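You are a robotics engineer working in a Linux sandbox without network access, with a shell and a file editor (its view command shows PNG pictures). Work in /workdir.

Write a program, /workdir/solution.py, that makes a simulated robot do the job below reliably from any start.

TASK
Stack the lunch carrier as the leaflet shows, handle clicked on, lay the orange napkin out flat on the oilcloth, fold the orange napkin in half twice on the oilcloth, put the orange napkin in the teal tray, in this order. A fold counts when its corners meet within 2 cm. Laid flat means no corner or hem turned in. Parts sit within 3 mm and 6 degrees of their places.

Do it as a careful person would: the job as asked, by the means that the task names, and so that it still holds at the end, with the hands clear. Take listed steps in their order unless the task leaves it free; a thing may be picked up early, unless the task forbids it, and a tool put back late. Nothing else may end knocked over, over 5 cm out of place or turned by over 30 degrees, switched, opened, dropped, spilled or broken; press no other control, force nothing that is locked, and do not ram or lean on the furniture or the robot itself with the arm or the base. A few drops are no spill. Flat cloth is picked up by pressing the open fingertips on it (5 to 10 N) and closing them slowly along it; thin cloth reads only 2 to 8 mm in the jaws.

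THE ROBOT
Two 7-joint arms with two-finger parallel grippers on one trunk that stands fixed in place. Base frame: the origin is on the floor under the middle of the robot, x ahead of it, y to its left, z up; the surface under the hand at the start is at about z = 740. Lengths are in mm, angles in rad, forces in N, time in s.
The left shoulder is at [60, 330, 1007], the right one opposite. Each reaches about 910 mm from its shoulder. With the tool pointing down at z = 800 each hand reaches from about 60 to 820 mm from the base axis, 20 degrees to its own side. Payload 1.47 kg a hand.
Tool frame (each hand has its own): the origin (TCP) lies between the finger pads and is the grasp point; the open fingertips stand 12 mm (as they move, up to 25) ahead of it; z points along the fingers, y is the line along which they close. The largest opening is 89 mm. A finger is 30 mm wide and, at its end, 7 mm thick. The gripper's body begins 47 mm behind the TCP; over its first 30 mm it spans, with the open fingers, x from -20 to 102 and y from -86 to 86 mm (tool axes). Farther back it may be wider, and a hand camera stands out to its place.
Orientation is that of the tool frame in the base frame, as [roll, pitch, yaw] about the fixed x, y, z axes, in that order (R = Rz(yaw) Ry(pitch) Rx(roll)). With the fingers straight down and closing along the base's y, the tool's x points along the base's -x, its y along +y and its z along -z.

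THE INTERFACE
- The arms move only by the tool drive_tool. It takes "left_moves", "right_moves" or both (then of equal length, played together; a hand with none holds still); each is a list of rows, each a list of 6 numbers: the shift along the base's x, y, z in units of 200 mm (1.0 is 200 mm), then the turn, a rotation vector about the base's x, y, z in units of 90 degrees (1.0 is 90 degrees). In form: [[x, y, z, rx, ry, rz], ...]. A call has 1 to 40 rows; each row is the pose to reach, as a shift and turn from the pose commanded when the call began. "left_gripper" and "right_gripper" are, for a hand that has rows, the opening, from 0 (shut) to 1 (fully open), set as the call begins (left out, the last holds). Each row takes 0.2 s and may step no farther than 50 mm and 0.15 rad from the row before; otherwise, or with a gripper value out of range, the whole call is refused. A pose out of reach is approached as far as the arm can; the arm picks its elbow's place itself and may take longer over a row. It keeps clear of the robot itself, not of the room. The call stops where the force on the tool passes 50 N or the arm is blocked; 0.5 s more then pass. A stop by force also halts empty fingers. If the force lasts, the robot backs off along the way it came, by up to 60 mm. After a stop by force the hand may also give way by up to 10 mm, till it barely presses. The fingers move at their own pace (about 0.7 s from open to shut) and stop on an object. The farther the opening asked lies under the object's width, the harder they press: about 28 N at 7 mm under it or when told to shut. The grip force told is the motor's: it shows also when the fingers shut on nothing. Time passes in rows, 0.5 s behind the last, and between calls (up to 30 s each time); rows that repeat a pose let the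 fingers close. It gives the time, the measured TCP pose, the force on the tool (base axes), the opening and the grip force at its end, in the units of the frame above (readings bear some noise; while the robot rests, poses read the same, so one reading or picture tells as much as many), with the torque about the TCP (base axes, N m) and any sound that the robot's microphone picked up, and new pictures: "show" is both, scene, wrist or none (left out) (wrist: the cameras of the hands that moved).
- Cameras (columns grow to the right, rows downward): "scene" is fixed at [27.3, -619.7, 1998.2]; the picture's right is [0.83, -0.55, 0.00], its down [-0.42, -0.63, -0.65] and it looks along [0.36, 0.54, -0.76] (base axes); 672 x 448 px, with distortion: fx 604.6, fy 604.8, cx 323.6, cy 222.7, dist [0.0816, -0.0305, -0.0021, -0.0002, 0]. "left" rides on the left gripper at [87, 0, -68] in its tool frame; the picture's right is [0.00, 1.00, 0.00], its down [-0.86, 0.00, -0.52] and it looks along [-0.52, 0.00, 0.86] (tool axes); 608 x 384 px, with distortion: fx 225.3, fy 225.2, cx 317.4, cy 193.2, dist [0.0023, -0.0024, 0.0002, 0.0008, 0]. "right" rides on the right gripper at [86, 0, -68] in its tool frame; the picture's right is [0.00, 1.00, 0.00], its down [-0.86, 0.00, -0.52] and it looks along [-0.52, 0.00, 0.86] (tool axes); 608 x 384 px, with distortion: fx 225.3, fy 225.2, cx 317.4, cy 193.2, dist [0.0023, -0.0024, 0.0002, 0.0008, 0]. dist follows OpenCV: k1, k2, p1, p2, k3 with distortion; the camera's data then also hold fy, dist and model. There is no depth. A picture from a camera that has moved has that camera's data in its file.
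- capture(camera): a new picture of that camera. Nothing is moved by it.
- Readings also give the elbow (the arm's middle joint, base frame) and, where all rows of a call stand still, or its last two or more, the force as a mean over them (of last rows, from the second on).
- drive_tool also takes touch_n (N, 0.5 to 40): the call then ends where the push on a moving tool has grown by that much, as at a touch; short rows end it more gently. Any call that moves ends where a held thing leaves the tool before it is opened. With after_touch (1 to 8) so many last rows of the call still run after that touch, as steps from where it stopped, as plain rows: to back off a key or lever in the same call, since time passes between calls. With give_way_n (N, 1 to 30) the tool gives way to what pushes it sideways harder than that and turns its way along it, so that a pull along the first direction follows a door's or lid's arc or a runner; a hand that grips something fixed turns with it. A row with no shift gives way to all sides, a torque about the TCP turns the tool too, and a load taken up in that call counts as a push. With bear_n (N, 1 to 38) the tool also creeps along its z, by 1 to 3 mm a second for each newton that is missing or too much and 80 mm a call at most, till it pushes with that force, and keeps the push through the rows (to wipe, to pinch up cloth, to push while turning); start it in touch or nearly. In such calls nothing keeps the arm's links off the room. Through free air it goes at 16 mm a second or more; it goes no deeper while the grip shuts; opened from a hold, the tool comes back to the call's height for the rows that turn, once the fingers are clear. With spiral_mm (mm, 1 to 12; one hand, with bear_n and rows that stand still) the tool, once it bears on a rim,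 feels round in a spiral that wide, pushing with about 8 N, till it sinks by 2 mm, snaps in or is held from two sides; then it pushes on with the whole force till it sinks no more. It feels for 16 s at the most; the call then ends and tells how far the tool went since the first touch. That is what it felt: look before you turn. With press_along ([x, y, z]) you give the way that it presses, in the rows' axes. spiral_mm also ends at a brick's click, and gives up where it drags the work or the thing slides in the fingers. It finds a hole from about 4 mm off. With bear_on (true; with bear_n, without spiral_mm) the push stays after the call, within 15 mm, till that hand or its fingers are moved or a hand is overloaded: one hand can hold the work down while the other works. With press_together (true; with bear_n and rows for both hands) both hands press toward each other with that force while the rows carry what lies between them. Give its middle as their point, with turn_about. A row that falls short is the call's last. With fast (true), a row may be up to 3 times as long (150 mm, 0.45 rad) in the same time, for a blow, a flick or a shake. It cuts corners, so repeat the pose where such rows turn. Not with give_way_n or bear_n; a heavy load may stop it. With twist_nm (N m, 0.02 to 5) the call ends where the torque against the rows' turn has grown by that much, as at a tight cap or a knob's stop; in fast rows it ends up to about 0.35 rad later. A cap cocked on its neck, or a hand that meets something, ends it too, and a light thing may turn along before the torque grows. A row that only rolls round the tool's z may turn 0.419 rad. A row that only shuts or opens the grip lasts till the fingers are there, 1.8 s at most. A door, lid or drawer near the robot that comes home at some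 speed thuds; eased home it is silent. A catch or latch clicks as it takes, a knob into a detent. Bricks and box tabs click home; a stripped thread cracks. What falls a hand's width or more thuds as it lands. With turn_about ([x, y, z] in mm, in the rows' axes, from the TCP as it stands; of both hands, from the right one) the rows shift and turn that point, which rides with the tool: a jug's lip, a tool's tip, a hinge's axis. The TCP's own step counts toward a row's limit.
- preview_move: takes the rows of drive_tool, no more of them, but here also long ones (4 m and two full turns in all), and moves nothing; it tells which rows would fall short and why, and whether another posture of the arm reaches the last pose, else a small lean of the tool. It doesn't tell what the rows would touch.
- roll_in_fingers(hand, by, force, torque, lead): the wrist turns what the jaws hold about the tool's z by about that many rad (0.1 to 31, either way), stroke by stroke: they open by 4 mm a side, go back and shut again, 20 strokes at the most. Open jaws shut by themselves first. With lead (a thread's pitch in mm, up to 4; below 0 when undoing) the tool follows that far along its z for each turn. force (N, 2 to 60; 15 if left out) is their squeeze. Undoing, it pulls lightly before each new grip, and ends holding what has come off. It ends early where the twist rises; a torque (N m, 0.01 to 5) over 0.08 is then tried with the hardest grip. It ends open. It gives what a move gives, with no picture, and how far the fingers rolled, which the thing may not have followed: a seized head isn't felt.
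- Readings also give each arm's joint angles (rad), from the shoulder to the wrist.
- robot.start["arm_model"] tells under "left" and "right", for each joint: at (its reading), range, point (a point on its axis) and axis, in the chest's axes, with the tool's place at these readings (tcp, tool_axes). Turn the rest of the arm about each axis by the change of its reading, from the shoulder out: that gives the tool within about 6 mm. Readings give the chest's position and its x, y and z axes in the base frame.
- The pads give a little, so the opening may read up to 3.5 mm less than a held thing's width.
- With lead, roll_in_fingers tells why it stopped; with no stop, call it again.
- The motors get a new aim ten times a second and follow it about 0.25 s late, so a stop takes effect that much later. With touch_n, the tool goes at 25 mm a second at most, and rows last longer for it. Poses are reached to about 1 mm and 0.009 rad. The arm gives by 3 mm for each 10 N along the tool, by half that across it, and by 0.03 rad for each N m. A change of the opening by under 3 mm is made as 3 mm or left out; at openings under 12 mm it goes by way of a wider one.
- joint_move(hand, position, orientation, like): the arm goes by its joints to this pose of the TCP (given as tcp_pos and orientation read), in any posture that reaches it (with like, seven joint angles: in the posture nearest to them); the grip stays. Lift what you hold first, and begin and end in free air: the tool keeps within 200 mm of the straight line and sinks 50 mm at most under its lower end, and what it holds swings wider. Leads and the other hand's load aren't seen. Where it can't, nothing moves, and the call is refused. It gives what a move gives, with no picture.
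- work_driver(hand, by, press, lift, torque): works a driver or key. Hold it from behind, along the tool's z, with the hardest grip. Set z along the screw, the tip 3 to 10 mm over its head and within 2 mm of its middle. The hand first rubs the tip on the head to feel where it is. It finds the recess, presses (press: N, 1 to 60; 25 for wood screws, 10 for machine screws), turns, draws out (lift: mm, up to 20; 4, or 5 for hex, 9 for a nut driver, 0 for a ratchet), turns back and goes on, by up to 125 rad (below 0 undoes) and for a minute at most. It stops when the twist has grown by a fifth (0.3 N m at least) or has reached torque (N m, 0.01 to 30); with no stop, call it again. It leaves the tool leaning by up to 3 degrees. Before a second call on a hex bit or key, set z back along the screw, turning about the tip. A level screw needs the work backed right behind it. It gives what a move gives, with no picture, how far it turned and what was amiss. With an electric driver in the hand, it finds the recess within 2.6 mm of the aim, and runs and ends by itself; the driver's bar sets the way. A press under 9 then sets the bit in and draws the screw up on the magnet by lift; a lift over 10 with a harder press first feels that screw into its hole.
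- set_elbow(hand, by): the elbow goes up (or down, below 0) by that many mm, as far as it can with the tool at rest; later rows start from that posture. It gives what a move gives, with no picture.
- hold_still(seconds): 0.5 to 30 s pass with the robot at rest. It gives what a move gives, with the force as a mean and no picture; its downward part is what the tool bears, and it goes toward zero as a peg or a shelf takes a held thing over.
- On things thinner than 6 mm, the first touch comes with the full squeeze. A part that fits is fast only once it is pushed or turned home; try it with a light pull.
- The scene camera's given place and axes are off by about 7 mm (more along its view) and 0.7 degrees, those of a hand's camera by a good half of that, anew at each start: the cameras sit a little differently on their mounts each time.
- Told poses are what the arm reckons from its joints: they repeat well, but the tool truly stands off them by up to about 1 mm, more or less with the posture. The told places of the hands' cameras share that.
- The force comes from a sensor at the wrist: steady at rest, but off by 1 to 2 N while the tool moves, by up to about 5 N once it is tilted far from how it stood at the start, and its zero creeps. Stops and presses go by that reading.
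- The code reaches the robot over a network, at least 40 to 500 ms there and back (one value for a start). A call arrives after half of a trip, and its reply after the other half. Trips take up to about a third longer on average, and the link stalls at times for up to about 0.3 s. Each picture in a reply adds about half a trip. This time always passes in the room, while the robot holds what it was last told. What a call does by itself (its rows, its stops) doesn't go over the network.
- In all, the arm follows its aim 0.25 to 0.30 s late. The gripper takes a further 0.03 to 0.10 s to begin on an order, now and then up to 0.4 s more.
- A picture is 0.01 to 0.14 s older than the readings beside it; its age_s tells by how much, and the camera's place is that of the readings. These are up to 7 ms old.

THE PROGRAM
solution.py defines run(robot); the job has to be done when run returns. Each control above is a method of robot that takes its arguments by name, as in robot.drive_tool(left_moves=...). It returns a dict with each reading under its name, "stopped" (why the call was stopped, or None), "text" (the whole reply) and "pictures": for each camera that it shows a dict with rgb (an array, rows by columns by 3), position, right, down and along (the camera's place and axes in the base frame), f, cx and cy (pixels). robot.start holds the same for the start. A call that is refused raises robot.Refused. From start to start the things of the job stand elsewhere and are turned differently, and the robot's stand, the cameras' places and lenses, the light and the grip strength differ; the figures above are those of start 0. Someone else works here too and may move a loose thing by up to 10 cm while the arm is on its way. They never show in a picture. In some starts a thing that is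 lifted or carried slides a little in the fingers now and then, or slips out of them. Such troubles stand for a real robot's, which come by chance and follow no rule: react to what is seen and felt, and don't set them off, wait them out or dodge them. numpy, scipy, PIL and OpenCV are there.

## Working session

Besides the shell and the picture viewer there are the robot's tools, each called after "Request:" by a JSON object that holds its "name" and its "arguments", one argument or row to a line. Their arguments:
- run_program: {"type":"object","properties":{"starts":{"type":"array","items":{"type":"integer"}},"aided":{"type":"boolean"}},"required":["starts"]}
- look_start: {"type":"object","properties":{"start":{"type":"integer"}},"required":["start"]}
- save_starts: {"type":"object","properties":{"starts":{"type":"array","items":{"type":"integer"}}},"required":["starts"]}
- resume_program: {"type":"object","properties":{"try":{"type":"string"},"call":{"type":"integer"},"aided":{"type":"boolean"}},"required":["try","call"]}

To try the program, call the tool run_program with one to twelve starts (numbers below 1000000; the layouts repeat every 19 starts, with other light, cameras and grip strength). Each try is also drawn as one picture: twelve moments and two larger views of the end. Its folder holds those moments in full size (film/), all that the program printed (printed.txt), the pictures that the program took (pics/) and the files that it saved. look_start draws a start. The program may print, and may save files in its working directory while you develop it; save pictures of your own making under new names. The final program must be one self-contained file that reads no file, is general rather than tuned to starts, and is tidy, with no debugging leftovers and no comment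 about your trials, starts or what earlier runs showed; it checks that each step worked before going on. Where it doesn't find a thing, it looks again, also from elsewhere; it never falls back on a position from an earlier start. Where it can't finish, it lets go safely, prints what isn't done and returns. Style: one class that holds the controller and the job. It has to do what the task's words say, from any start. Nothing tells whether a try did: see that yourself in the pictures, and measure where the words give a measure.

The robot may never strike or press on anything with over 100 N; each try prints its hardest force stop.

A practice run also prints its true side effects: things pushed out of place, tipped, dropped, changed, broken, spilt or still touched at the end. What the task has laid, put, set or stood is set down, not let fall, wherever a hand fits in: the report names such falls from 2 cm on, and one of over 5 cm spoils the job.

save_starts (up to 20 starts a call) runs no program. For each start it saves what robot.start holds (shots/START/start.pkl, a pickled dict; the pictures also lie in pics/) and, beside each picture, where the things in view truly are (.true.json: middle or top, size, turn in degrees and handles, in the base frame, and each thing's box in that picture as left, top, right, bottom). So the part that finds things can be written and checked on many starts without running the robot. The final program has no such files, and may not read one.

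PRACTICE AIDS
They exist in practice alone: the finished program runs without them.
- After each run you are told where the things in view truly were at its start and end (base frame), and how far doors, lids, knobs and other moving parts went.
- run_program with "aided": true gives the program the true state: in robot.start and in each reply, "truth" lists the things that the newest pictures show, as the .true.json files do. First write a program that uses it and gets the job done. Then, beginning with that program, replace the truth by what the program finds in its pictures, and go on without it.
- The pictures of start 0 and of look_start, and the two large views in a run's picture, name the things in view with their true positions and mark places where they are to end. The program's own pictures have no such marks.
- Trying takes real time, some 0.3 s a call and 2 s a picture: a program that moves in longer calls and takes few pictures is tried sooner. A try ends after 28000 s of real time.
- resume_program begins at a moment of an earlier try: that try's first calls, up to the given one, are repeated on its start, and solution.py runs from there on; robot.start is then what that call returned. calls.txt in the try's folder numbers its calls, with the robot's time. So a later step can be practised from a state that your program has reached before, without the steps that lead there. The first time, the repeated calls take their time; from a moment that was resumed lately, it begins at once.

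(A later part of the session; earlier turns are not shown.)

```bash
cd /workdir && cat src/60_cloth.py src/70_handling.py
```

```text
    # ---------------------------------------------------------------- seeing the napkin

    def on_oilcloth(self, points, margin=0.0):
        return (abs(apply(inverse(self.oilcloth), points)[..., :2]) < OILCLOTH_HALF - margin).all(-1)

    def cloth_in(self, view, z=TABLE + 2):
        """The napkin in a picture, as a mask over a level, with its outline; None if it isn't there."""
        spots, colours, seen = self.top_view(view, z)
        red, blue, _ = self.tints(colours)
        seen &= spots[..., 0] > self.edge - 4
        # This mix of tints is the same on the napkin's orange and on its pale stripes, and lower on the table.
        plaid = 0.39 * np.exp(red) + 0.61 * np.exp(blue)
        wood = seen & (red > 0.08) & (red < 0.36) & (blue > -0.62) & (blue < -0.28)
        if not wood.any():
            return None
        plaid -= np.median(plaid[wood])
        orange = ndimage.binary_opening(seen & (plaid > 0.03) & (plaid < 0.2) & (red > np.median(red[wood]) + 0.21))
        if orange.sum() < 200:
            return None
        apart = 2 * ndimage.distance_transform_edt(~orange)
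        bare = seen & (apart > 20) & self.on_oilcloth(spots, 2)
        nearest = tuple(ndimage.distance_transform_edt(~bare, return_distances=False, return_indices=True))
        ground = np.minimum(ndimage.median_filter(plaid, 9)[nearest], 0) * self.on_oilcloth(spots, 2)
        mask = seen & (apart < 24) & (plaid < 0.25) & (orange | (plaid > (ground + np.median(plaid[orange])) / 2))
        mask = ndimage.binary_opening(ndimage.binary_fill_holes(ndimage.binary_closing(mask)), np.ones((5, 5)))
        for blob in self.blobs(mask, 1000):
            if 0.12 < orange[blob].mean() < 0.8:
                blob = ndimage.binary_fill_holes(ndimage.binary_dilation(blob, mask=plaid > ground / 2 + 0.04))
                border = max(cv2.findContours(blob.astype(np.uint8), cv2.RETR_EXTERNAL, cv2.CHAIN_APPROX_NONE)[0], key=len)
                hidden = ndimage.binary_dilation(blob, iterations=3) & ~seen & (spots[..., 0] > self.edge)
                return SimpleNamespace(spots=spots, mask=blob, red=red, whole=not hidden.any(),
                                       share=4 * blob.sum() / NAPKIN ** 2, outline=spots[border[:, 0, 1], border[:, 0, 0]])
        return None

    def cover(self, cloth, points):
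        """How much of each of these points the napkin covers, from 0 to 1."""
        return self.pick(cloth.mask.astype(np.float32), (points - cloth.spots[0, 0])[..., 1::-1] / 2)

    @staticmethod
    def bends(cloth, reach=36):
        """For each point of the outline: the angle that the cloth fills there, and the way into it."""
        offsets = grid(*[np.arange(-reach, reach + 1, 2)] * 2, 0)
        disc = (norm(offsets) <= reach) & (norm(offsets) > reach / 3)
        cells = tuple(np.round((cloth.outline - cloth.spots[0, 0]) / 2).astype(int).T[:2])
        sums = [cv2.filter2D(cloth.mask.astype(np.float32), -1, disc * weight, borderType=cv2.BORDER_CONSTANT)[cells]
                for weight in (360 / disc.sum(), *np.moveaxis(offsets, -1, 0))]
        return sums[0], unit(np.column_stack(sums[1:]))

    @staticmethod
    def squares(cloth):
        """The plaid's orange squares that show about whole, as (middle, heading of a side, area)."""
        def blur(values, sigma):
            return ndimage.gaussian_filter(values * cloth.mask, sigma)

        rise = cloth.red - blur(cloth.red, 9) / np.maximum(blur(1.0, 9), 1e-3)
        along_x, along_y = np.gradient(cloth.red)
        grain = blur((along_x + 1j * along_y) ** 4 / (along_x ** 2 + along_y ** 2 + 1e-4), 4)
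        labels, count = ndimage.label(ndimage.binary_opening(cloth.mask & (rise > 0), np.ones((3, 3))))
        found = []
        for label in range(1, count + 1):
            own = labels == label
            points, angle = cloth.spots[own], np.degrees(np.angle(grain[own].sum())) / 4
            sides = np.sqrt(12) * (points @ turn(UP, angle)).std(0)[:2]
            if 14 < sides.min() and sides.max() < 34 and 4 * len(points) > 330:
                found.append((points.mean(0), angle, 4.0 * len(points)))
        return found

    def facets(self, cloth):
        """Stretches of unbroken plaid, the largest first: each maps (column, row) to a square."""
        left, facets = sorted(self.squares(cloth), key=lambda square: abs(square[2] - SQUARE ** 2)), []
        while left:
            facet, queue = {(0, 0): left.pop(0)}, [(0, 0)]
            for i, k in queue:
                middle, angle, _ = facet[i, k]
                for quarter, key in enumerate(((i + 1, k), (i, k + 1), (i - 1, k), (i, k - 1))):
                    for n, (other, own, area) in enumerate(left):
                        change = wrap(own - angle, 90)
                        along, across = ((other - middle) @ turn(UP, angle + change / 2 + 90 * quarter))[:2]
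                        if key not in facet and abs(change) < 20 and 24 < along < 47 and abs(across) < 9:
                            facet[key] = other, angle + change, area
                            queue.append(key)
                            del left[n]
                            break
            facets.append(facet)
        return sorted(facets, key=len, reverse=True)

    def margin(self, cloth, square, quarter):
        """How far a straight edge of the napkin runs from a square's middle on one side; nan if none is near."""
        out, side = turn(UP, square[1] + 90 * quarter).T[:2]
        depths = self.cover(cloth, square[0] + grid(np.arange(0.5, 40), (-8, 0, 8), 0) @ [out, side, UP]).sum(0)
        return depths.mean() if np.ptp(depths) < 6 and 10 < depths.mean() < 30 else np.nan

    def follow(self, cloth, point, along, inward):
        """The point up to which the napkin's edge runs on straight from a point of it."""
        line = point + np.arange(0, 240, 3)[:, None] * along
        straight = (self.cover(cloth, line + 8 * inward) > 0.5) & (self.cover(cloth, line - 10 * inward) < 0.5)
        return line[max(int(np.cumprod(straight).sum()), 1) - 1] + 1.5 * along

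    def hems(self, cloth):
        """The edges of the napkin that run along its plaid; a fold may look like one.

        Each has points with the cloth to their left, their distances from the first one, the share of it that has
        a hem's margin, and for each end how much it looks like one of the napkin's own corners, from 0 to 1.
        """
        hems = []
        for facet, quarter in product(self.facets(cloth), range(4)):
            rows = {}
            for key, square in facet.items():
                if self.margin(cloth, square, quarter) > 0:
                    rows.setdefault(key[quarter % 2], []).append(square)
            hems += [self.hem_along(cloth, row, quarter) for row in rows.values() if len(row) > 1]
        for hem, end in product(hems, (0, -1)):
            if not any(abs(hem.along @ other.along) < 0.4 and norm(hem.points[end] - other.points[-1 - end]) < 36
                       for other in hems):
                hem.corners[end] = 0.0
        return hems

    def hem_along(self, cloth, row, quarter):
        """The edge that runs past a row of squares, on one side of them."""
        along = np.cross(UP, unit(sum(toward(square[1] + 90 * quarter) for square in row)))
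        row = sorted(row, key=lambda square: square[0] @ along)
        margins = vec(*(self.margin(cloth, square, quarter) for square in row))
        points = np.array([square[0] + margin * toward(square[1] + 90 * quarter) for square, margin in zip(row, margins)])
        true = max(abs(margins - HEM_MARGINS[:, None]) < 3.5, key=sum)
        ends, corners = [], []
        for end, near, sense in ((0, points[:3][::-1], 1), (-1, points[-3:], -1)):
            way = unit(near[-1] - near[0])
            ends.append(self.follow(cloth, near[-1], way, sense * np.cross(way, UP)))
            sound = true[end] and (abs(self.margin(cloth, row[end], quarter - sense) - HEM_MARGINS) < 3.5).any()
            corners.append(1.0 if sound else 0.3)
        points = np.vstack([ends[0], points, ends[1]])
        marks = np.r_[0, np.cumsum(norm(np.diff(points, axis=0)))]
        return SimpleNamespace(points=points, marks=marks, along=along, corners=corners,
                               true=min(true.sum() * PLAID_PITCH / marks[-1], 1))

    def sheet(self, cloth):
        """The napkin as a whole sheet, if all of its plaid shows; else None.

        It has the squares' middles, the margins of its last and first row and column, and its flaw: by how much
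        its worst hem, corner or pair of squares falls short.
        """
        facet = next(iter(self.facets(cloth)), {})
        if len(facet) != SQUARES ** 2 or (np.ptp(list(facet), axis=0) != SQUARES - 1).any():
            return None
        keys = np.array(sorted(facet)).reshape(SQUARES, SQUARES, 2)
        middles = np.array([[facet[tuple(key)][0] for key in row] for row in keys])
        seen = np.nan_to_num([[self.margin(cloth, facet[tuple(key)], quarter) for key in side]
                              for quarter, side in enumerate((keys[-1], keys[:, -1], keys[0], keys[:, 0]))])
        margins = HEM_MARGINS[(np.median(seen, 1) > np.roll(np.median(seen, 1), 2)).astype(int)]
        flaws = [(margins[:, None] - seen).max()]
        flaws += [PLAID_PITCH - norm(np.diff(middles, axis=axis)).min() - 2 for axis in (0, 1)]
        for quarter in range(4):
            block = np.rot90(middles, -quarter)[-2:, -2:]
            outs = unit(block[1, 1] - block[(0, 1), (1, 0)])
            corner = block[1, 1] + margins[[quarter, (quarter + 1) % 4]] @ outs
            flaws.append(38 - self.cover(cloth, corner - np.outer(np.arange(-9.5, 40), unit(outs.sum(0)))).sum())
        return SimpleNamespace(middles=middles, margins=margins, flaw=max(flaws))

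    def is_flat(self, cloth):
        sheet = self.sheet(cloth)
        return bool(sheet) and sheet.flaw < 6.5

    @staticmethod
    def corners(cloth):
        """The corners of the four-sided figure that fits the napkin's outline, in their order round it."""
        points = cloth.outline[:, :2]
        corners = cv2.boxPoints(cv2.minAreaRect(points.astype(np.float32)))
        for _ in range(3):
            lines = []
            for a, b in zip(corners, np.roll(corners, -1, 0)):
                along, across = ((points - a) @ turn(UP, heading(b - a))[:2, :2]).T
                own = np.vstack([a, b, points[(abs(along / norm(b - a) - 0.5) < 0.42) & (abs(across) < 30)]])
                vx, vy, x, y = cv2.fitLine(own.astype(np.float32), cv2.DIST_HUBER, 0, 0.01, 0.01).ravel()
                lines.append((-vy, vx, vy * x - vx * y))
            crossings = np.cross(np.roll(lines, 1, 0), lines)
            corners = crossings[:, :2] / crossings[:, 2:]
        return np.column_stack([corners, np.full(4, TABLE)])

    def side(self, cloth, outward):
        """The middle of the folded napkin's side that faces about outward, as a pose with its x into the cloth."""
        squares = self.squares(cloth)
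        if len(squares) < 8:
            raise RuntimeError("the folded napkin's plaid doesn't show")
        for _ in range(2):
            outer = sorted(squares, key=lambda square: -square[0] @ outward)[:8]
            outward = turn(UP, np.median([wrap(square[1] - heading(outward), 90) for square in outer])) @ outward
        frame = at_height(np.mean([square[0] for square in outer], 0), TABLE), turn(UP, heading(-outward))
        along, across, _ = apply(inverse(frame), cloth.outline).T
        flanks = [np.median(across[(abs(along) < 30) & (sense * across > 0)]) for sense in (1, -1)]
        return chain(frame, (vec(np.median(along[(abs(across) < 35) & (along < 0)]), np.mean(flanks), 0), np.eye(3)))

    def is_folded(self, cloth, folds):
        """Whether the napkin has the size, the straight sides and the unbroken plaid that one or two even folds give it."""
        if abs(cloth.share * 2 ** folds - 1) > 0.15:
            return False
        corners = self.corners(cloth)
        excess = np.sort(norm(corners - np.roll(corners, 1, 0))) - NAPKIN / vec(2, 2, folds, folds)
        dent = max(cv2.pointPolygonTest(corners[:, :2].astype(np.float32), (x, y), True) for x, y, _ in cloth.outline)
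        squares = max(map(len, self.facets(cloth)), default=0)
        return (-9 < excess.min() and excess[:2 * folds].max() < 11 and excess.max() < 17 and dent < 10
                and squares >= SQUARES ** 2 / 2 ** folds - 1)

    # ---------------------------------------------------------------- planning how to lay cloth

    def obstacles(self):
        """The posts of the carrier, and of the tray's rim."""
        sides = [box_corners(np.linspace(-1, 1, 16), (-1, 1), [0]) @ turn(UP, angle) for angle in (0, 90)]
        rim = apply(self.tray, (TRAY_HALF - 3) * np.vstack(sides))
        return np.vstack([self.posts(), [(x, y, 4, TABLE + TRAY_HEIGHT) for x, y, _ in rim]])

    def links(self, hand, pose, rise=0.0):
        """Points along the middle of an arm, from the gripper's body to near the elbow.

        Rise is how far the forearm goes from the lowest (0) to the highest (1) that it can be.
        """
        wrist = self.wrist(hand, pose)
        back = SHOULDER[hand] - wrist
        bend = np.arccos(min((FOREARM ** 2 + back @ back - (ARM_LENGTH - FOREARM) ** 2) / (2 * FOREARM * norm(back)), 1))
        forearm = turn(np.cross(back, UP), rise * np.degrees(bend)) @ unit(back)
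        bulge = WRIST_BULGE * np.sign(SHOULDER[hand][1]) * unit(np.cross(back, pose[1][:, 2]))
        return np.vstack([pose[0] - np.outer((150, 200, TOOL_LENGTH), pose[1][:, 2]),
                          wrist + np.outer(range(0, 300, 40), forearm), wrist + bulge + np.outer((0, 45, 90, 130), forearm)])

    def misses_posts(self, hand, pose, gap, posts, margin):
        near = posts[(norm(posts[:, :2] - pose[0][:2]) < 260) & (posts[:, 3] > pose[0][2] - 60)]
        return (self.room(self.links(hand, pose), posts) > 46 + margin
                and (not len(near) or self.clearance(pose, gap, near) > margin))

    def is_clear(self, hand, pose, gap, posts):
        """Whether an arm can take a pose, and then stays off the posts, and its camera off the table."""
        return (self.spare_reach(hand, pose) > 8 and self.spare_twist(hand, pose) > 14 and self.wrist(hand, pose)[0] > 190
                and apply(pose, (103, 0, -47))[2] > TABLE + 22 and self.misses_posts(hand, pose, gap, posts, 9))

    def is_safe(self, plan, posts):
        """Whether the arms can follow a whole plan, and stay off the posts all the way."""
        approach = self.raised(plan.pinch, HOVERS)
        retreat = self.raised(plan.landing[-1], HOVERS[::-1])
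        carry, opening = plan.lift + plan.lay + plan.landing, plan.grips[LEFT].opening
        legs = [(approach, opening), (carry, 0), (plan.lift[-1:] + plan.shortcut[:1], 0),
                (retreat, 4 + (opening if plan.back else SLACK_GAP))]
        return (all(self.misses_posts(hand, pose, gap, posts, 5) for steps, gap in legs for a, b in zip(steps, steps[1:])
< truncated lines 243-291 >
...[hand]) for hand, pose in poses.items())

        alone = {hand: self.stance(hand, aim, posts, wishes[hand]) for hand, aim in aims.items()}
        if len(aims) == 1 or not all(alone.values()):
            return alone if all(alone.values()) else None
        options, away = [], unit(aims[RIGHT].point - aims[LEFT].point) - Y
        for share in (0, 0.1, 0.25, 0.5):
            right = self.stance(RIGHT, aims[RIGHT], posts, self.tilt(alone[RIGHT]) + share * unit(away))
            left = self.stance(LEFT, aims[LEFT], posts, wishes[LEFT], right)
            options += [{LEFT: left, RIGHT: right}] if left else []
            if left and misfit({LEFT: left}) < misfit({RIGHT: right}) + 0.1:
                break
        return min(options, key=misfit, default=None)

    def over_edge(self, end, drop):
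        """A way to lay the napkin: let it down before the table and draw it over the edge, which keeps it taut."""
        top, brink = TABLE + drop + HEADROOM, vec(self.edge - 60, end[1], TABLE + 30)
        path = [at_height(brink + 120 * X, top), *np.linspace(at_height(brink, top), brink, 3),
                *np.linspace(brink, end + (-20, 0, 30), 8)[1:]]
        return SimpleNamespace(paths=[path], end=end, brush=30 * X, middle=end - drop / 2 * X, pace=dict(step=30))

    @staticmethod
    def in_a_sweep(end, along, drop):
        """A way to lay the napkin: sweep it down on the table, with the hands going along a direction."""
        top = drop + HEADROOM
        paths = [[end - (20 + (1 - gone) * (drop * (1 + spare / 3) - 20)) * along
                  + (top - (gone + spare * (down - gone)) * (top - 30)) * UP for gone, down in LAY_PATH]
                 for spare in (1, 0.6, 0.2)]
        return SimpleNamespace(paths=paths, end=end, brush=30 * along, middle=end - min(drop / 2, 140) * along,
                               pace=dict(step=145, fast=True))

    def plan_lay(self, grips, way, span=0.0, swing=0.0, ironing=True):
        """Poses to pinch the napkin, hang it up and lay it down in a certain way; None if there are none.

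        The fingertips go so far apart (span). A single hand turns by swing; two hands turn till they stand side by side.
        Ironing is to open the fingers on the cloth at the end, which strokes the pinches out.
        """
        posts, first = self.obstacles(), np.mean([grip.held for grip in grips.values()], 0)
        if RIGHT in grips:
            swing = wrap(90 - heading(grips[LEFT].held - first))
        offsets = {LEFT: span / 2 * Y, RIGHT: -span / 2 * Y}
        back = {hand: ironing * turn(UP, swing) @ (grip.point - grip.held) for hand, grip in grips.items()}

        def aims(middle, share=1, slides=None):
            return {hand: SimpleNamespace(
                point=middle + turn(UP, (share - 1) * swing) @ offsets[hand], yaw=yaws[hand] + share * swing,
                edge=self.low_edge(pinch[hand][1]), roll=np.eye(3), slide=slides and slides[hand],
                opening=grips[hand].opening if ironing or RIGHT not in grips else SLACK_GAP) for hand in grips}

        def between(start, stop, route):
            """Stances for steps of (middle, share of the swing), which tilt over from one stance to another."""
            found = []
            for step, share in zip(route, np.linspace(0, 1, len(route))):
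                found.append(self.stances(aims(*step), posts, {
                    hand: (1 - share) * self.tilt(start[hand]) + share * self.tilt(stop[hand]) for hand in grips}))
                if not found[-1]:
                    return None
            return found

        for yaws, pinch in self.pinch_options(grips, posts):
            rest = None
            for path in way.paths:
                rise = [(first + (path[0] - first) * (share, share, min(0.5 + 2 * share, 1)), share)
                        for share in np.linspace(0, 1, 3 + int(abs(swing) / 30))]
                fall = [(point, 1) for point in path]
                twists = [[(aim.yaw - heading(aim.point - SHOULDER[hand])) % 360 for hand, aim in aims(*step).items()]
                          for step in rise + fall]
                if abs(np.diff(twists, axis=0)).max() > 180:
                    continue
                rest = rest or self.stances(aims(way.end + 5 * UP, slides=back), posts,
                                            {hand: self.tilt(pinch[hand]) / 2 for hand in grips})
                if not rest:
                    break
                hang = self.stances(aims(path[0]), posts, {hand: self.tilt(rest[hand]) / 2 for hand in grips})
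                lay = hang and between(hang, rest, fall)
                lift = lay and between(pinch, hang, rise)
                if lift:
                    plan = SimpleNamespace(
                        grips=grips, way=way, pinch=pinch, lift=lift, lay=lay[1:], back=ironing and back, stretch=0,
                        shortcut=[step for step, point in zip(lay, path) if point[0] > self.edge + 50][1:],
                        landing=[{hand: shifted(pose, 4 * UP - way.brush) for hand, pose in rest.items()}, rest])
                    if self.is_safe(plan, posts):
                        return plan
        return None

    def is_free(self, poses, gap):
        """Whether the left hand can go on through some poses, and stays off the carrier and the tray."""
        posts = self.obstacles()
        return (all(self.misses_posts(LEFT, pose, gap, posts, 2) for a, b in zip(poses, poses[1:]) for pose in poses_between(a, b))
                and self.can_follow({LEFT: poses}))

    @staticmethod
    def leaning(ahead, lean, slant):
        """Tool that points down and ahead with one finger under the other, and to the left in the plane of its pads."""
        return turn(UP, ahead) @ turn(Y, -lean) @ turn(X, slant) @ facing(90)

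    def at_finger(self, tip, rotation, gap):
        """The tool pose that puts the tip of the lower finger at a point."""
        return tip - rotation @ (0, -np.sign(rotation[2, 1]) * gap / 2, self.tip_length(gap)), rotation

    def plan_clamp(self, y, ahead):
        """How the left hand brings its lower finger up under a side of the napkin that juts out over the table's edge.

        The plan has the poses, the place of the fingertip, and how deep the jaws then hold the cloth.
        """
        for lean, slant in product((55, 48), (0, 8, 15, 20, 25)):
            rotation = self.leaning(ahead, lean, slant)
            back = FINGER_HALF_WIDTH * rotation[0, 0] + 3
            tip = vec(self.edge - back, y - back * np.tan(np.radians(ahead)), TABLE + 3 - FINGER_HALF_WIDTH * rotation[2, 0])
            poses = [self.at_finger(tip + (far, 0, rise), rotation, CLAMP_GAP)
                     for far, rise in ((-10, 100), (-27, 22), (-27, -22), (0, -27), (0, 0))]
            if self.is_free(poses, CLAMP_GAP):
                return SimpleNamespace(poses=poses, tip=tip, ahead=ahead, lean=lean, slant=slant, depth=OVERHANG - back)
        raise RuntimeError("the left hand can't get under the napkin")

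    def plan_turnover(self, clamp, far_end):
        """Poses that lead the clamped end of the napkin over in an arc, and down on its far end."""
        stop, swing = apply(far_end, (clamp.depth, 0, 14)), heading(-far_end[1][:, 0]) - clamp.ahead
        for tilt in (45, 38, 30, 22):
            arc = [self.at_finger(clamp.tip + share * (stop - clamp.tip) + 85 * np.sin(np.pi * share) * UP,
                                  self.leaning(clamp.ahead + share * swing, clamp.lean - share * (clamp.lean + tilt), clamp.slant), 0)
                   for share in np.linspace(0, 1, 13)[1:]]
            if self.is_free(arc, 0) and self.is_free(self.letting_go(stop, arc[-1][1]), PINCH_GAP):
                return stop, arc
        raise RuntimeError("the left hand can't turn the napkin over")

    def letting_go(self, tip, rotation):
        """Poses that draw the open hand's lower finger out from under the cloth that it held."""
        back = unit(at_height(-np.sign(rotation[2, 1]) * rotation[:, 1], 0))
        return [self.at_finger(tip + far * back + rise * UP, rotation, PINCH_GAP) for far, rise in ((0, 0), (26, 4), (36, 60))]

    def plan_tray_lay(self, clamp):
        """Poses that draw the hanging napkin's lower end over the tray's far rim and lay it down, and the fingertip's place."""
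        sides = sorted(ring(1, 4) @ self.tray[1].T, key=lambda side: -side @ X)
        for along, lean, far in product(sides[:3], (40, 30, 20), (165, 135)):
            stop = self.tray[0] + (clamp.depth + 3 - NAPKIN / 4) * along + (TRAY_FLOOR + 14) * UP
            poses = [self.at_finger(stop + ahead * along + rise * UP, self.leaning(heading(along), lean, clamp.slant), 0)
                     for ahead, rise in ((far, 185), (far, 133), (0, 0))]
            if self.is_free(poses, 0) and self.is_free(self.letting_go(stop, poses[-1][1]), PINCH_GAP):
                return stop, poses
        raise RuntimeError("the left hand can't get at the tray")

    def pinch_options(self, grips, posts):
        """The ways to turn the cameras for some pinches, as (yaws, stances); those that lean least come first."""
        options = []
        for sides in product((90, -90), repeat=len(grips)):
            yaws = {hand: grips[hand].angle + side for hand, side in zip(grips, sides)}
            pinch = self.stances({hand: SimpleNamespace(point=grip.point, yaw=yaws[hand], edge=None, slide=grip.held - grip.point,
                                                        opening=grip.opening, roll=turn(toward(grip.angle - 90), grip.lean))
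                                  for hand, grip in grips.items()}, posts, dict.fromkeys(grips, 0))
            options += [(yaws, pinch)] if pinch else []
        return sorted(options, key=lambda option: sum(norm(self.tilt(pose)) for pose in option[1].values()))

    # ---------------------------------------------------------------- handling cloth

    def follow_steps(self, steps, **options):
        """Lead the hands through a list of stances, also past a slip; returns whether they got to the last."""
        for _ in range(3):
            stopped = self.move_both(self.by_hand(steps), **options)
            if "left the tool" not in (stopped or ""):
                break
            steps = steps[np.argmin([self.error(LEFT, step[LEFT]) for step in steps]):]
        return not stopped and all(self.error(hand, pose) < 25 for hand, pose in steps[-1].items())

    def raised(self, poses, rises):
        return [{hand: self.within_reach(hand, shifted(pose, rise * UP)) for hand, pose in poses.items()} for rise in rises]

    def touch_down(self, poses, opening):
        """Bring the open fingertips down on the cloth, side by side."""
        if not self.follow_steps(self.raised(poses, HOVERS), gaps=dict.fromkeys(poses, opening), step=40, rest=1):
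            raise RuntimeError("the hands can't get down to the napkin")
        for hand, pose in poses.items():
            self.move(hand, shifted(pose, -8 * UP), touch_n=3, step=10)

    def rub(self, slides, start, stop, force):
        """Press the fingertips on the table and take them slowly from one opening to another, while the hands slide."""
        def press(gap, share=0.0, rise=0.0, rows=2):
            moves = {hand + "_moves": [[*((share * slide + rise * UP) / 200), 0, 0, 0]] * rows for hand, slide in slides.items()}
            return self.drive(**moves, **{hand + "_gripper": gap / FULL_GAP for hand in slides},
                              bear_n=force, press_along=[0, 0, -1])

        for rows in (2, 5, 5, 5):
            if press(start, rows=rows):
                raise RuntimeError("the fingertips can't press on the napkin")
            if min(self.force(hand)[2] for hand in slides) > 0.6 * force:
                break
        steps = max(round(max(abs(stop - start), *map(norm, slides.values())) / 13), 1)
        gaps = np.linspace(start, stop, steps + 1)
        for gap, rise in zip(gaps[1:], np.diff(self.tip_length(np.maximum(gaps, PINCH_GAP)))):
            press(gap, 1 / steps, rise)

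    def release(self, hands, opening):
        """Open the fingers on the cloth and lift them off."""
        poses = {hand: self.pose(hand) for hand in hands}
        self.follow_steps([poses], gaps=dict.fromkeys(hands, opening + 4), rest=1)
        self.follow_steps(self.raised(poses, np.linspace(0, max(SAFE_HEIGHT - poses[LEFT][0][2], 0), 6)[1:]))

    def draw_taut(self, plan):
        """Move the left hand aside till the hanging napkin pulls, and keep it so far out for the rest of a plan."""
        start = self.pose(LEFT)
        self.shift(LEFT, plan.stretch * Y, touch_n=3, step=15)
        gain = (self.pose(LEFT)[0] - start[0]) * Y - 10 * Y
        self.move(LEFT, shifted(start, gain))
        for step in plan.lay + plan.landing:
            step[LEFT] = shifted(step[LEFT], gain)

    def carry(self, plan):
        """Hang the pinched napkin up and bring it down again; with a hold lost, it doesn't leave the table."""
        def holding():
            return all(self.gap(hand) > 0.9 for hand in plan.grips)

        hung = self.follow_steps(plan.lift, step=35, rest=6)
        if hung and holding() and plan.stretch:
            self.draw_taut(plan)
        laid = hung and holding() and self.follow_steps(plan.lay, rest=1, **plan.way.pace)
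        if not laid:
            self.follow_steps(plan.shortcut, step=25)
        if not (self.follow_steps(plan.landing, step=12, rest=1) and laid and holding()):
            raise RuntimeError("the napkin couldn't be laid down as planned")

    def lay(self, plans):
        """Pinch the napkin, hang it up, lay it down and let go, by the first of some plans that can be done."""
        plan = next(filter(None, plans), None)
        if not plan:
            raise RuntimeError("the hands can't get at the napkin")
        slides = {hand: grip.held - grip.point - grip.opening / 2 * np.sin(np.radians(grip.lean)) * UP
                  for hand, grip in plan.grips.items()}
        opening, misses = plan.grips[LEFT].opening, self.misses
        self.misses = misses + [grip.point for grip in plan.grips.values()]
        try:
            self.touch_down(plan.pinch, opening)
            self.rub(slides, opening, 0, 6)
            missed = [grip.point for hand, grip in plan.grips.items() if not grip.least < self.gap(hand) < 30]
            self.misses = missed and misses + missed
            if missed:
                self.rub({hand: -slide for hand, slide in slides.items()}, 0, opening + 2, 3)
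                raise RuntimeError("the fingers didn't get a good hold of the napkin")
            self.napkin, self.last_held = plan.way.middle, plan.way.end
            self.carry(plan)
            if plan.back:
                self.rub(plan.back, 0, opening + 2, 3)
            elif RIGHT in plan.grips:
                opening = SLACK_GAP
        finally:
            self.release(plan.grips, opening)
```

```bash
cd /workdir && cat src/80_napkin.py
```

```text
    # ---------------------------------------------------------------- finding the napkin and the tray

    def look_down(self, target, height=1075):
        """A picture from the left hand, straight above a place."""
        self.clear_for(LEFT)
        view = self.look_at(LEFT, at_height(target, TABLE) - (height - 670) / 3 * X, height, facing(180, 17), gap=0)
        self.unwind(LEFT)
        return view

    def find_edge(self):
        """Find how far ahead the table begins: at the first sharp change of colour before the oilcloth."""
        border = self.oilcloth[0] - OILCLOTH_HALF[0] * X
        xs = border[0] - np.arange(10, 160)
        colours, seen = self.colours(self.look_down(border + 20 * Y), grid(xs, border[1] + np.arange(-150, 190, 4), TABLE))
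        tints = np.stack(self.tints(colours), -1) * (1, 1, 0.5)
        steps = np.median(norm(ndimage.gaussian_filter1d(tints, 2, axis=0, order=1)) * ndimage.binary_erosion(
            seen, np.ones((13, 1)), border_value=1), 1)
        peaks = (steps == ndimage.maximum_filter(steps, 7)) & (steps > max(0.25 * steps.max(), 0.016))
        if not peaks.any():
            raise RuntimeError("the table's edge wasn't found")
        self.edge = xs[peaks][0]

    def teal_patches(self, view):
        spots, colours, seen = self.top_view(view, TABLE + TRAY_HEIGHT)
        red, blue, _ = self.tints(colours)
        return [spots[blob] for blob in self.blobs(seen & (red < -0.45) & (abs(blue) < 0.25), 1500)]

    def spot_tray(self, view):
        """Take the tray's place from a picture; returns whether all of its rim shows."""
        for patch in self.teal_patches(view):
            middle, size, angle = cv2.minAreaRect(patch[:, :2].astype(np.float32))
            if abs(np.subtract(size, 2 * TRAY_HALF)).max() < 14:
                self.tray = vec(*middle, TABLE), turn(UP, wrap(angle, 90))
                return True
        return False

    def find_tray(self):
        places = [self.oilcloth[0] + (x, y, 0) for x, y in ((150, 300), (0, 400), (150, 100), (-50, 200))]
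        if not any(self.spot_tray(self.look_down(place)) for place in ([self.tray[0]] if self.tray else []) + places):
            raise RuntimeError("the tray wasn't found")

    def in_tray(self, points, margin=0.0):
        return (abs(apply(inverse(self.tray), points)[..., :2]) < TRAY_HALF - margin).all(-1)

    def see_napkin(self):
        """Look at the whole napkin from above, and find the tray anew if it shows elsewhere."""
        places = [self.oilcloth[0] + (x, y, 0) for x, y in ((-80, 300), (-20, 20), (-100, 450), (150, 300), (-100, -200))]
        for target in ([] if self.napkin is None else [self.napkin]) + places:
            for height in (1100, 1110, 1150):
                view = self.look_down(target, height)
                cloth = self.cloth_in(view)
                if not cloth:
                    break
                target = self.napkin = (cloth.outline.min(0) + cloth.outline.max(0)) / 2
                if cloth.whole or height == 1150:
                    if any(self.in_tray(patch, -8).mean() < 0.95 for patch in self.teal_patches(view)[:1]):
                        self.attempt(self.find_tray)
                    return cloth
        raise RuntimeError("the napkin wasn't found")

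    # ---------------------------------------------------------------- spreading the napkin

    @staticmethod
    def grip(point, closing, opening=PINCH_GAP, sliding=True, lean=0.0, least=1.3):
        """A pinch at a point.

        A hand that slides along its closing direction keeps the finger on that side in place.
        With a lean, the other finger is the lower one. The shut jaws have to read a least gap.
        """
        point = at_height(point, TABLE)
        return SimpleNamespace(point=point, angle=heading(closing), opening=opening, lean=lean, least=least,
                               held=point + sliding * opening / 2 * unit(closing))

    def is_sound(self, cloth, grip):
        """Whether both fingers would come down on cloth, and not where a pinch has just failed."""
        return (grip.point[0] > self.edge + 28 and all(norm(grip.point - miss) > 12 for miss in self.misses)
                and self.cover(cloth, grip.point + np.outer((-23, 0, 23), toward(grip.angle))).min() > 0.5)

    def hem_grip(self, hem, mark, slant):
        """A pinch so far along a hem that closes across it (slant 0), or along it (90) or against it (-90)."""
        before, point, after = np.transpose([np.interp(mark + vec(-30, 0, 30), hem.marks, row) for row in hem.points.T])
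        along = unit(after - before)
        inward = np.cross(UP, along)
        grip = self.grip(point + (13 if slant else 29) * inward, turn(UP, -slant) @ inward)
        grip.mark, grip.depth = mark + (grip.held - grip.point) @ along, (grip.held - point) @ inward
        return grip

    def tip_grips(self, cloth):
        """Pinches at the points where the napkin's outline stands out, the sharpest first."""
        angles, inward = self.bends(cloth)
        tips = np.nonzero((angles == ndimage.minimum_filter(angles, 15, mode="wrap")) & (angles < 175))[0]
        options = [[self.grip(cloth.outline[k] + depth * inward[k], inward[k]) for depth in (38, 54)]
                   for k in tips[np.argsort(angles[tips])]]
        return [grip for grips in options for grip in [grip for grip in grips if self.is_sound(cloth, grip)][:1]]

    def hem_holds(self, cloth):
        """Pairs of pinches on a hem, the most promising first.

        Sense is 1 if the napkin keeps its side up when it is laid away from the robot, and -1 if toward it.
        Outboard is how much of the hem is taken to lie beyond the right hand.
        """
        holds = []
        for hem in self.hems(cloth):
            length, sense = hem.marks[-1], 1 if abs(wrap(heading(hem.along) - 52)) < 83 else -1
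            merit = 60 * hem.true + 30 * sense + min(40 + 15 * self.touches, 160) * (self.chance.random() - 0.5)
            if self.last_held is not None and norm(hem.points.mean(0) - self.last_held) < 70:
                merit -= 60
            for a, b, slant_a, slant_b in product(*2 * [(30, 45, 70, 105, 140)], *2 * [(0, 90)]):
                if length - a - b < 95 + (slant_a + slant_b) / 3:
                    continue
                grips = self.hem_grip(hem, a, slant_a), self.hem_grip(hem, length - b, -slant_b)
                corners = hem.corners * (vec(a, b) < 50)
                gain = ((length - a - b) * (0.5 + hem.true / 2) + 50 * corners.sum() - (slant_a + slant_b) / 2
                        + 70 * (corners.min() == 1 and length > NAPKIN - 15))
                if merit + gain > 80 and all(self.is_sound(cloth, grip) for grip in grips):
                    holds.append(SimpleNamespace(merit=merit + gain, grips=dict(zip((RIGHT, LEFT), grips[::sense])),
                                                 sense=sense, outboard=np.where(corners, (a, b), 45)[::sense][0]))
                    holds[-1].kind = f"hem{sense:+d} {length:.0f}/{hem.true:.1f} c{sum(corners):.1f} {a},{b} {slant_a},{slant_b}"  # DEV
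        return sorted(holds, key=lambda hold: -hold.merit)

    def beside_carrier(self, x, room, limits):
        """A place so far ahead of the oilcloth's middle and so far left of the carrier, within limits either way."""
        posts, middle = self.posts(), self.oilcloth[0]
        return middle + (x, np.clip((posts[:, 1] + posts[:, 2]).max() + room - middle[1], *limits), 0)

    def plan_hem_lay(self, hold):
        """Plan a lay by a hem that leaves the napkin as near to the oilcloth's middle as the arms allow."""
        right, left = hold.grips[RIGHT], hold.grips[LEFT]
        span, depth = abs(left.mark - right.mark) - 2, (left.depth + right.depth) / 2
        offset = hold.sense * (NAPKIN / 2 - depth), hold.outboard + (span - NAPKIN) / 2, 0
        for x in (-20, -45, -62, -78, -110) if hold.sense > 0 else (-20, -45):
            end, drop = self.beside_carrier(x, 205, (-15, 28)) + offset, NAPKIN - depth + 20
            way = self.over_edge(end, drop) if hold.sense > 0 else self.in_a_sweep(end, -X, drop)
            plan = self.plan_lay(hold.grips, way, span)
            if plan:
                self.kind = self.kind[:5] + f'{x}' + self.kind[5:]  # DEV
                return plan
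        return None

    def plan_tip_lay(self, grips):
        """Plan a lay by any two pinches, which are drawn apart while the napkin hangs."""
        span, posts = norm(grips[0].held - grips[1].held), self.obstacles()
        end = at_height((self.edge + 215, self.beside_carrier(0, 85, (-150, -90))[1] + span / 2), TABLE)
        for right, left in sorted((grips, grips[::-1]), key=lambda pair: norm(pair[0].point - SHOULDER[RIGHT])):
            plan = (abs(wrap(heading(left.point - right.point) - 70)) < 100
                    and self.plan_lay({RIGHT: right, LEFT: left}, self.over_edge(end, 280), span))
            if plan:
                plan.stretch = max(330 - span, 0)
                stretched = [shifted(plan.landing[-1][LEFT], (30, share * plan.stretch, 0)) for share in (0.5, 1)]
                if all(self.is_clear(LEFT, pose, PINCH_GAP, posts) for pose in stretched):
                    return plan
        return None

    def spreading_plans(self, cloth):
        """Ways to open the napkin further, the most promising first; None stands for one that can't be done."""
        posts, tips = self.obstacles(), self.tip_grips(cloth)

        @lru_cache(None)
        def right_can_at(x, y, angle):
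            return bool(self.pinch_options({RIGHT: self.grip((x, y), toward(angle))}, posts))

        def right_can(grip):
            return right_can_at(*grip.point[:2], grip.angle)

        def spacing(grips):
            return norm(grips[0].held - grips[1].held)

        if self.stalls < 3:
            for hold in islice((hold for hold in self.hem_holds(cloth) if right_can(hold.grips[RIGHT])), 20):
                self.kind = hold.kind  # DEV
                yield self.plan_hem_lay(hold)
            for grips in sorted(combinations(tips, 2), key=lambda grips: 60 * self.chance.random() - spacing(grips)):
                if 130 < spacing(grips) < 320 and any(map(right_can, grips)):
                    self.kind = f"pair {spacing(grips):.0f}"  # DEV
                    yield self.plan_tip_lay(grips)
        self.stalls, self.widest = 0, 0
        depths = ndimage.distance_transform_edt(cloth.mask)
        deepest = cloth.spots[np.unravel_index(depths.argmax(), depths.shape)]
        central = [self.grip(deepest, toward(angle + 90 * self.chance.random())) for angle in (0, 90)]
        end = at_height((self.edge + 130, self.beside_carrier(0, 85, (-130, -90))[1]), TABLE)
        for grip in tips[:max(3 - len(self.misses), 0)] + central + tips:
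            self.kind = "single"  # DEV
            yield self.plan_lay({LEFT: grip}, self.in_a_sweep(end, toward(-100 + 15 * self.chance.random()), 390))

    def slide(self, points, closing, by, swing=0.0, pivot=None):
        """Press the open fingertips on the napkin, at the first of some points that will do, and draw it along.

        The cloth swings about a pivot, or about the fingers, while that point is shifted.
        """
        self.kind = "slide"  # DEV
        posts = self.obstacles()
        for grip in (self.grip(point, closing, SLIDE_GAP, sliding=False) for point in points):
            centre = grip.point if pivot is None else pivot
            for yaw, lean in product((grip.angle + 90, grip.angle - 90), (0, 15, -15, 30, -30)):
                rotation = facing(yaw, lean)
                own = (grip.point - centre - self.tip_length(SLIDE_GAP) * rotation[:, 2]
                       + FINGER_HALF_WIDTH * abs(rotation[2, 0]) * UP, rotation)
                way = [chain((centre + share * by, turn(UP, share * swing)), own) for share in np.linspace(0, 1, 14)]
                if not all(self.is_clear(LEFT, pose, SLIDE_GAP + 6, posts) for pose in way):
                    continue
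                try:
                    self.touch_down({LEFT: way[0]}, SLIDE_GAP)
                    self.rub({LEFT: 0 * X}, SLIDE_GAP, SLIDE_GAP, 4)
                    level = self.pose(LEFT)[0][2]
                    self.go(LEFT, *[(at_height(position, level), rotation) for position, rotation in way[1:]],
                            step=14, rest=1, bear_n=4, press_along=[0, 0, -1])
                finally:
                    self.release([LEFT], SLIDE_GAP)
                self.napkin = centre + by + turn(UP, swing) @ (self.napkin - centre)
                return
        raise RuntimeError("the left hand can't get at the napkin")

    def spread(self, cloth):
        """Slide a napkin that only lies in the wrong place; else hang it up and lay it down once."""
        by = self.beside_carrier(-12, 205, (0, 12)) - at_height(self.napkin, TABLE)
        astray = self.is_flat(cloth) or cloth.share > 0.78 and cloth.outline[:, 0].min() < self.edge
        self.slides = self.slides + 1 if astray and self.slides < 2 and norm(by) > 8 else 0
        if self.slides:
            self.slide([self.napkin + ahead * unit(by) for ahead in (90, 45)], np.cross(UP, by), by)
        else:
            self.stalls = 0 if cloth.share > min(self.widest + 0.04, 0.75) else self.stalls + 1
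            self.touches = self.touches + 1 if cloth.share > 0.75 else 0
            self.widest = max(self.widest, cloth.share)
            self.lay(self.spreading_plans(cloth))

    # ---------------------------------------------------------------- folding the napkin

    def fold_plans(self, right, left, insets, ends):
        """Plans to hang the napkin up by the line between two points of its edges, and to lay it down double."""
        along = unit(left - right)
        for inset, x in product(insets, ends):
            grips = {hand: self.grip(point, np.cross(UP, along), sliding=False)
                     for hand, point in ((RIGHT, right + inset * along), (LEFT, left - inset * along))}
            way = self.over_edge(self.beside_carrier(x, 215, (0, 25)), NAPKIN / 2)
            yield self.plan_lay(grips, way, norm(left - right) - 2 * inset - 1, ironing=False)

    def fold_first(self, cloth):
        """Fold the flat napkin along the middle line that runs from side to side."""
        sheet, lines = self.sheet(cloth), []
        for axis in (0, 1):
            share = 0.5 + (sheet.margins[axis] - sheet.margins[axis + 2]) / 2 / PLAID_PITCH
            line = (1 - share) * sheet.middles.take(3, axis) + share * sheet.middles.take(4, axis)
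            lines.append([line[0] + sheet.margins[3 - axis] * unit(line[0] - line[2]),
                          line[-1] + sheet.margins[1 - axis] * unit(line[-1] - line[-3])])
        right, left = sorted(max(lines, key=lambda ends: abs(ends[0] - ends[1])[1]), key=lambda end: end[1])
        self.lay(self.fold_plans(right, left, (22, 40, 60), (30, 0)))

    def line_up_strip(self, cloth, y):
        """Swing the halved napkin's ends round in turn, till it points at a place of the table's edge.

        Each end is drawn round the other, which keeps the cloth from buckling. Returns the near end.
        """
        goal = vec(self.edge, y, TABLE) + (40 + PRESS_DEPTH) * toward(STRIP_HEADING)
        for _ in range(6):
            lengthwise = np.linalg.svd(cloth.outline - cloth.outline.mean(0), full_matrices=False)[2][0]
            ends = [self.side(cloth, sense * np.sign(lengthwise @ (X + Y)) * lengthwise) for sense in (-1, 1)]
            near, far = (apply(end, PRESS_DEPTH * X) for end in ends)
            if norm(near - goal) > 35:
                swing = wrap(heading(far - goal) - heading(far - near))
                self.slide([near], ends[0][1][:, 1], (norm(far - goal) - norm(far - near)) * unit(goal - far), swing, far)
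            elif abs(heading(far - near) - STRIP_HEADING) > 6:
                self.slide([far], ends[1][1][:, 1], 4 * X, STRIP_HEADING - heading(far - near), near)
            else:
                return ends[0]
            cloth = self.see_napkin()
        raise RuntimeError("the halved napkin can't be turned toward the table's edge")

    def jut_out(self, side, y, ahead):
        """Draw a side of the folded napkin out over the table's edge, so that the napkin lies toward a heading."""
        point, goal = apply(side, PRESS_DEPTH * X), vec(self.edge, y, TABLE) + (PRESS_DEPTH - OVERHANG) * toward(ahead)
        self.slide([point], side[1][:, 1], goal - point, ahead - heading(side[1][:, 0]))
        cloth = self.see_napkin()
        middle = self.side(cloth, -X)[0]
        self.travel(LEFT, (vec(self.edge + 110, y, SAFE_HEIGHT), facing(105)), gap=CLAMP_GAP)
        return cloth, self.plan_clamp(middle[1] + (self.edge - middle[0]) * np.tan(np.radians(ahead)), ahead)

    def clamp(self, plan, least):
        """Take the jutting side of the napkin by its faces; with all layers in them, the jaws read a least gap.

        The lower finger stays where it is as the jaws shut.
        """
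        self.go(LEFT, plan.poses[0])
        for _ in range(2):
            if not self.move(LEFT, *plan.poses[1:], step=12, rest=1) and self.error(LEFT, plan.poses[-1]) < 5:
                for gap in (44, 26, 12, 0):
                    self.move(LEFT, self.at_finger(plan.tip, plan.poses[-1][1], gap), gap=gap, rest=1)
                if least < self.gap(LEFT) < 14:
                    return
            self.move(LEFT, plan.poses[-1], gap=CLAMP_GAP, rest=2)
        self.go(LEFT, *plan.poses[1::-1], step=20)
        raise RuntimeError("the fingers didn't get hold of all the napkin's layers")

    def unclamp(self, tip, rotation):
        """Open the jaws over the lower finger, and draw that out from under the cloth."""
        for gap in (14, 27, PINCH_GAP):
            self.go(LEFT, self.at_finger(tip, rotation, gap), gap=gap, rest=1)
        self.go(LEFT, *self.letting_go(tip, rotation)[1:], step=10)

    def fold_second(self, cloth):
        """Take both layers of the halved napkin by one end, and lay that over on the other end."""
        y = max(self.beside_carrier(0, 88, (-125, 0))[1], CLAMP_Y)
        cloth, clamp = self.jut_out(self.line_up_strip(cloth, y), y, STRIP_HEADING)
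        far_end = self.side(cloth, X)
        stop, arc = self.plan_turnover(clamp, far_end)
        self.clamp(clamp, 1.7)
        self.napkin = apply(far_end, NAPKIN / 4 * X)
        try:
            self.go(LEFT, *arc, step=18, rest=1)
            self.unclamp(stop, arc[-1][1])
        finally:
            self.release([LEFT], PINCH_GAP)

    def lay_in_tray(self, clamp):
        """Carry the hanging napkin to the tray, look where that stands now, and lay the napkin in it."""
        start = self.pose(LEFT)
        beside = vec(start[0][0] + 40, self.tray[0][1] - 150, SAFE_HEIGHT), start[1]
        try:
            self.go(LEFT, beside, (at_height(self.tray[0] - 130 * X, SAFE_HEIGHT), start[1]), step=35, rest=2)
            if not self.spot_tray(self.look(LEFT)):
                self.find_tray()
            stop, poses = self.plan_tray_lay(clamp)
        except RuntimeError:
            self.napkin = at_height(beside[0], TABLE)
            self.move(LEFT, beside, *[(self.napkin + (x, 0, z), start[1]) for x, z in ((90, 160), (-30, 45))], step=25)
            self.release([LEFT], PINCH_GAP)
            raise
        self.napkin = self.tray[0]
        try:
            self.go(LEFT, *poses[:2], step=30, rest=3)
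            self.go(LEFT, poses[2], step=15, rest=1)
            self.unclamp(stop, poses[2][1])
        finally:
            self.release([LEFT], PINCH_GAP)

    def put_in_tray(self, cloth):
        """Take the folded napkin by the side where all its layers end, so that they can't shift, and carry it off."""
        side = self.side(cloth, X)
        middle, swing = apply(side, NAPKIN / 4 * X), -heading(side[1][:, 0]) % 360
        self.slide([middle], side[1][:, 0], vec(self.edge + 115, CLAMP_Y + 20, TABLE) - middle, swing)
        _, clamp = self.jut_out(self.side(self.see_napkin(), -X), CLAMP_Y, 0)
        self.clamp(clamp, 2.95)
        self.go(LEFT, shifted(self.pose(LEFT), (40, 0, 90)),
                (at_height(clamp.tip + 80 * X, TABLE + 225), self.leaning(0, 20, clamp.slant)), step=30)
        self.lay_in_tray(clamp)

    def progress(self, cloth):
        """How many of the napkin's steps would leave it as it looks."""
        if self.on_oilcloth(cloth.outline, -3).all():
            return 1 if self.is_flat(cloth) else 2 if self.is_folded(cloth, 1) else 3 if self.is_folded(cloth, 2) else 0
        return 4 if self.in_tray(cloth.outline, 2).all() and self.is_folded(cloth, 2) else 0

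    def do_napkin(self):
        """Take the napkin through its steps, each checked by a look; after one that went wrong, spread it anew."""
        steps = [(self.spread, "laid flat"), (self.fold_first, "folded"), (self.fold_second, "folded twice"),
                 (self.put_in_tray, "in the tray")]
        self.achieve("the table's edge wasn't found", self.find_edge, lambda: self.edge, 2)
        self.achieve("the tray wasn't found", self.find_tray, lambda: self.tray, 2)
        done = repeats = 0
        for _ in range(MOST_LAYS):
            cloth = self.attempt(self.see_napkin) or self.see_napkin()
            seen = self.progress(cloth)
            repeats = repeats + 1 if seen == done else 0
            done = seen if seen in (1, done, done + 1) and repeats < 3 else 0
            if done == len(steps):
                return
            self.attempt(lambda: steps[done][0](cloth))
        raise RuntimeError(f"the napkin isn't {steps[done][1]}")
```

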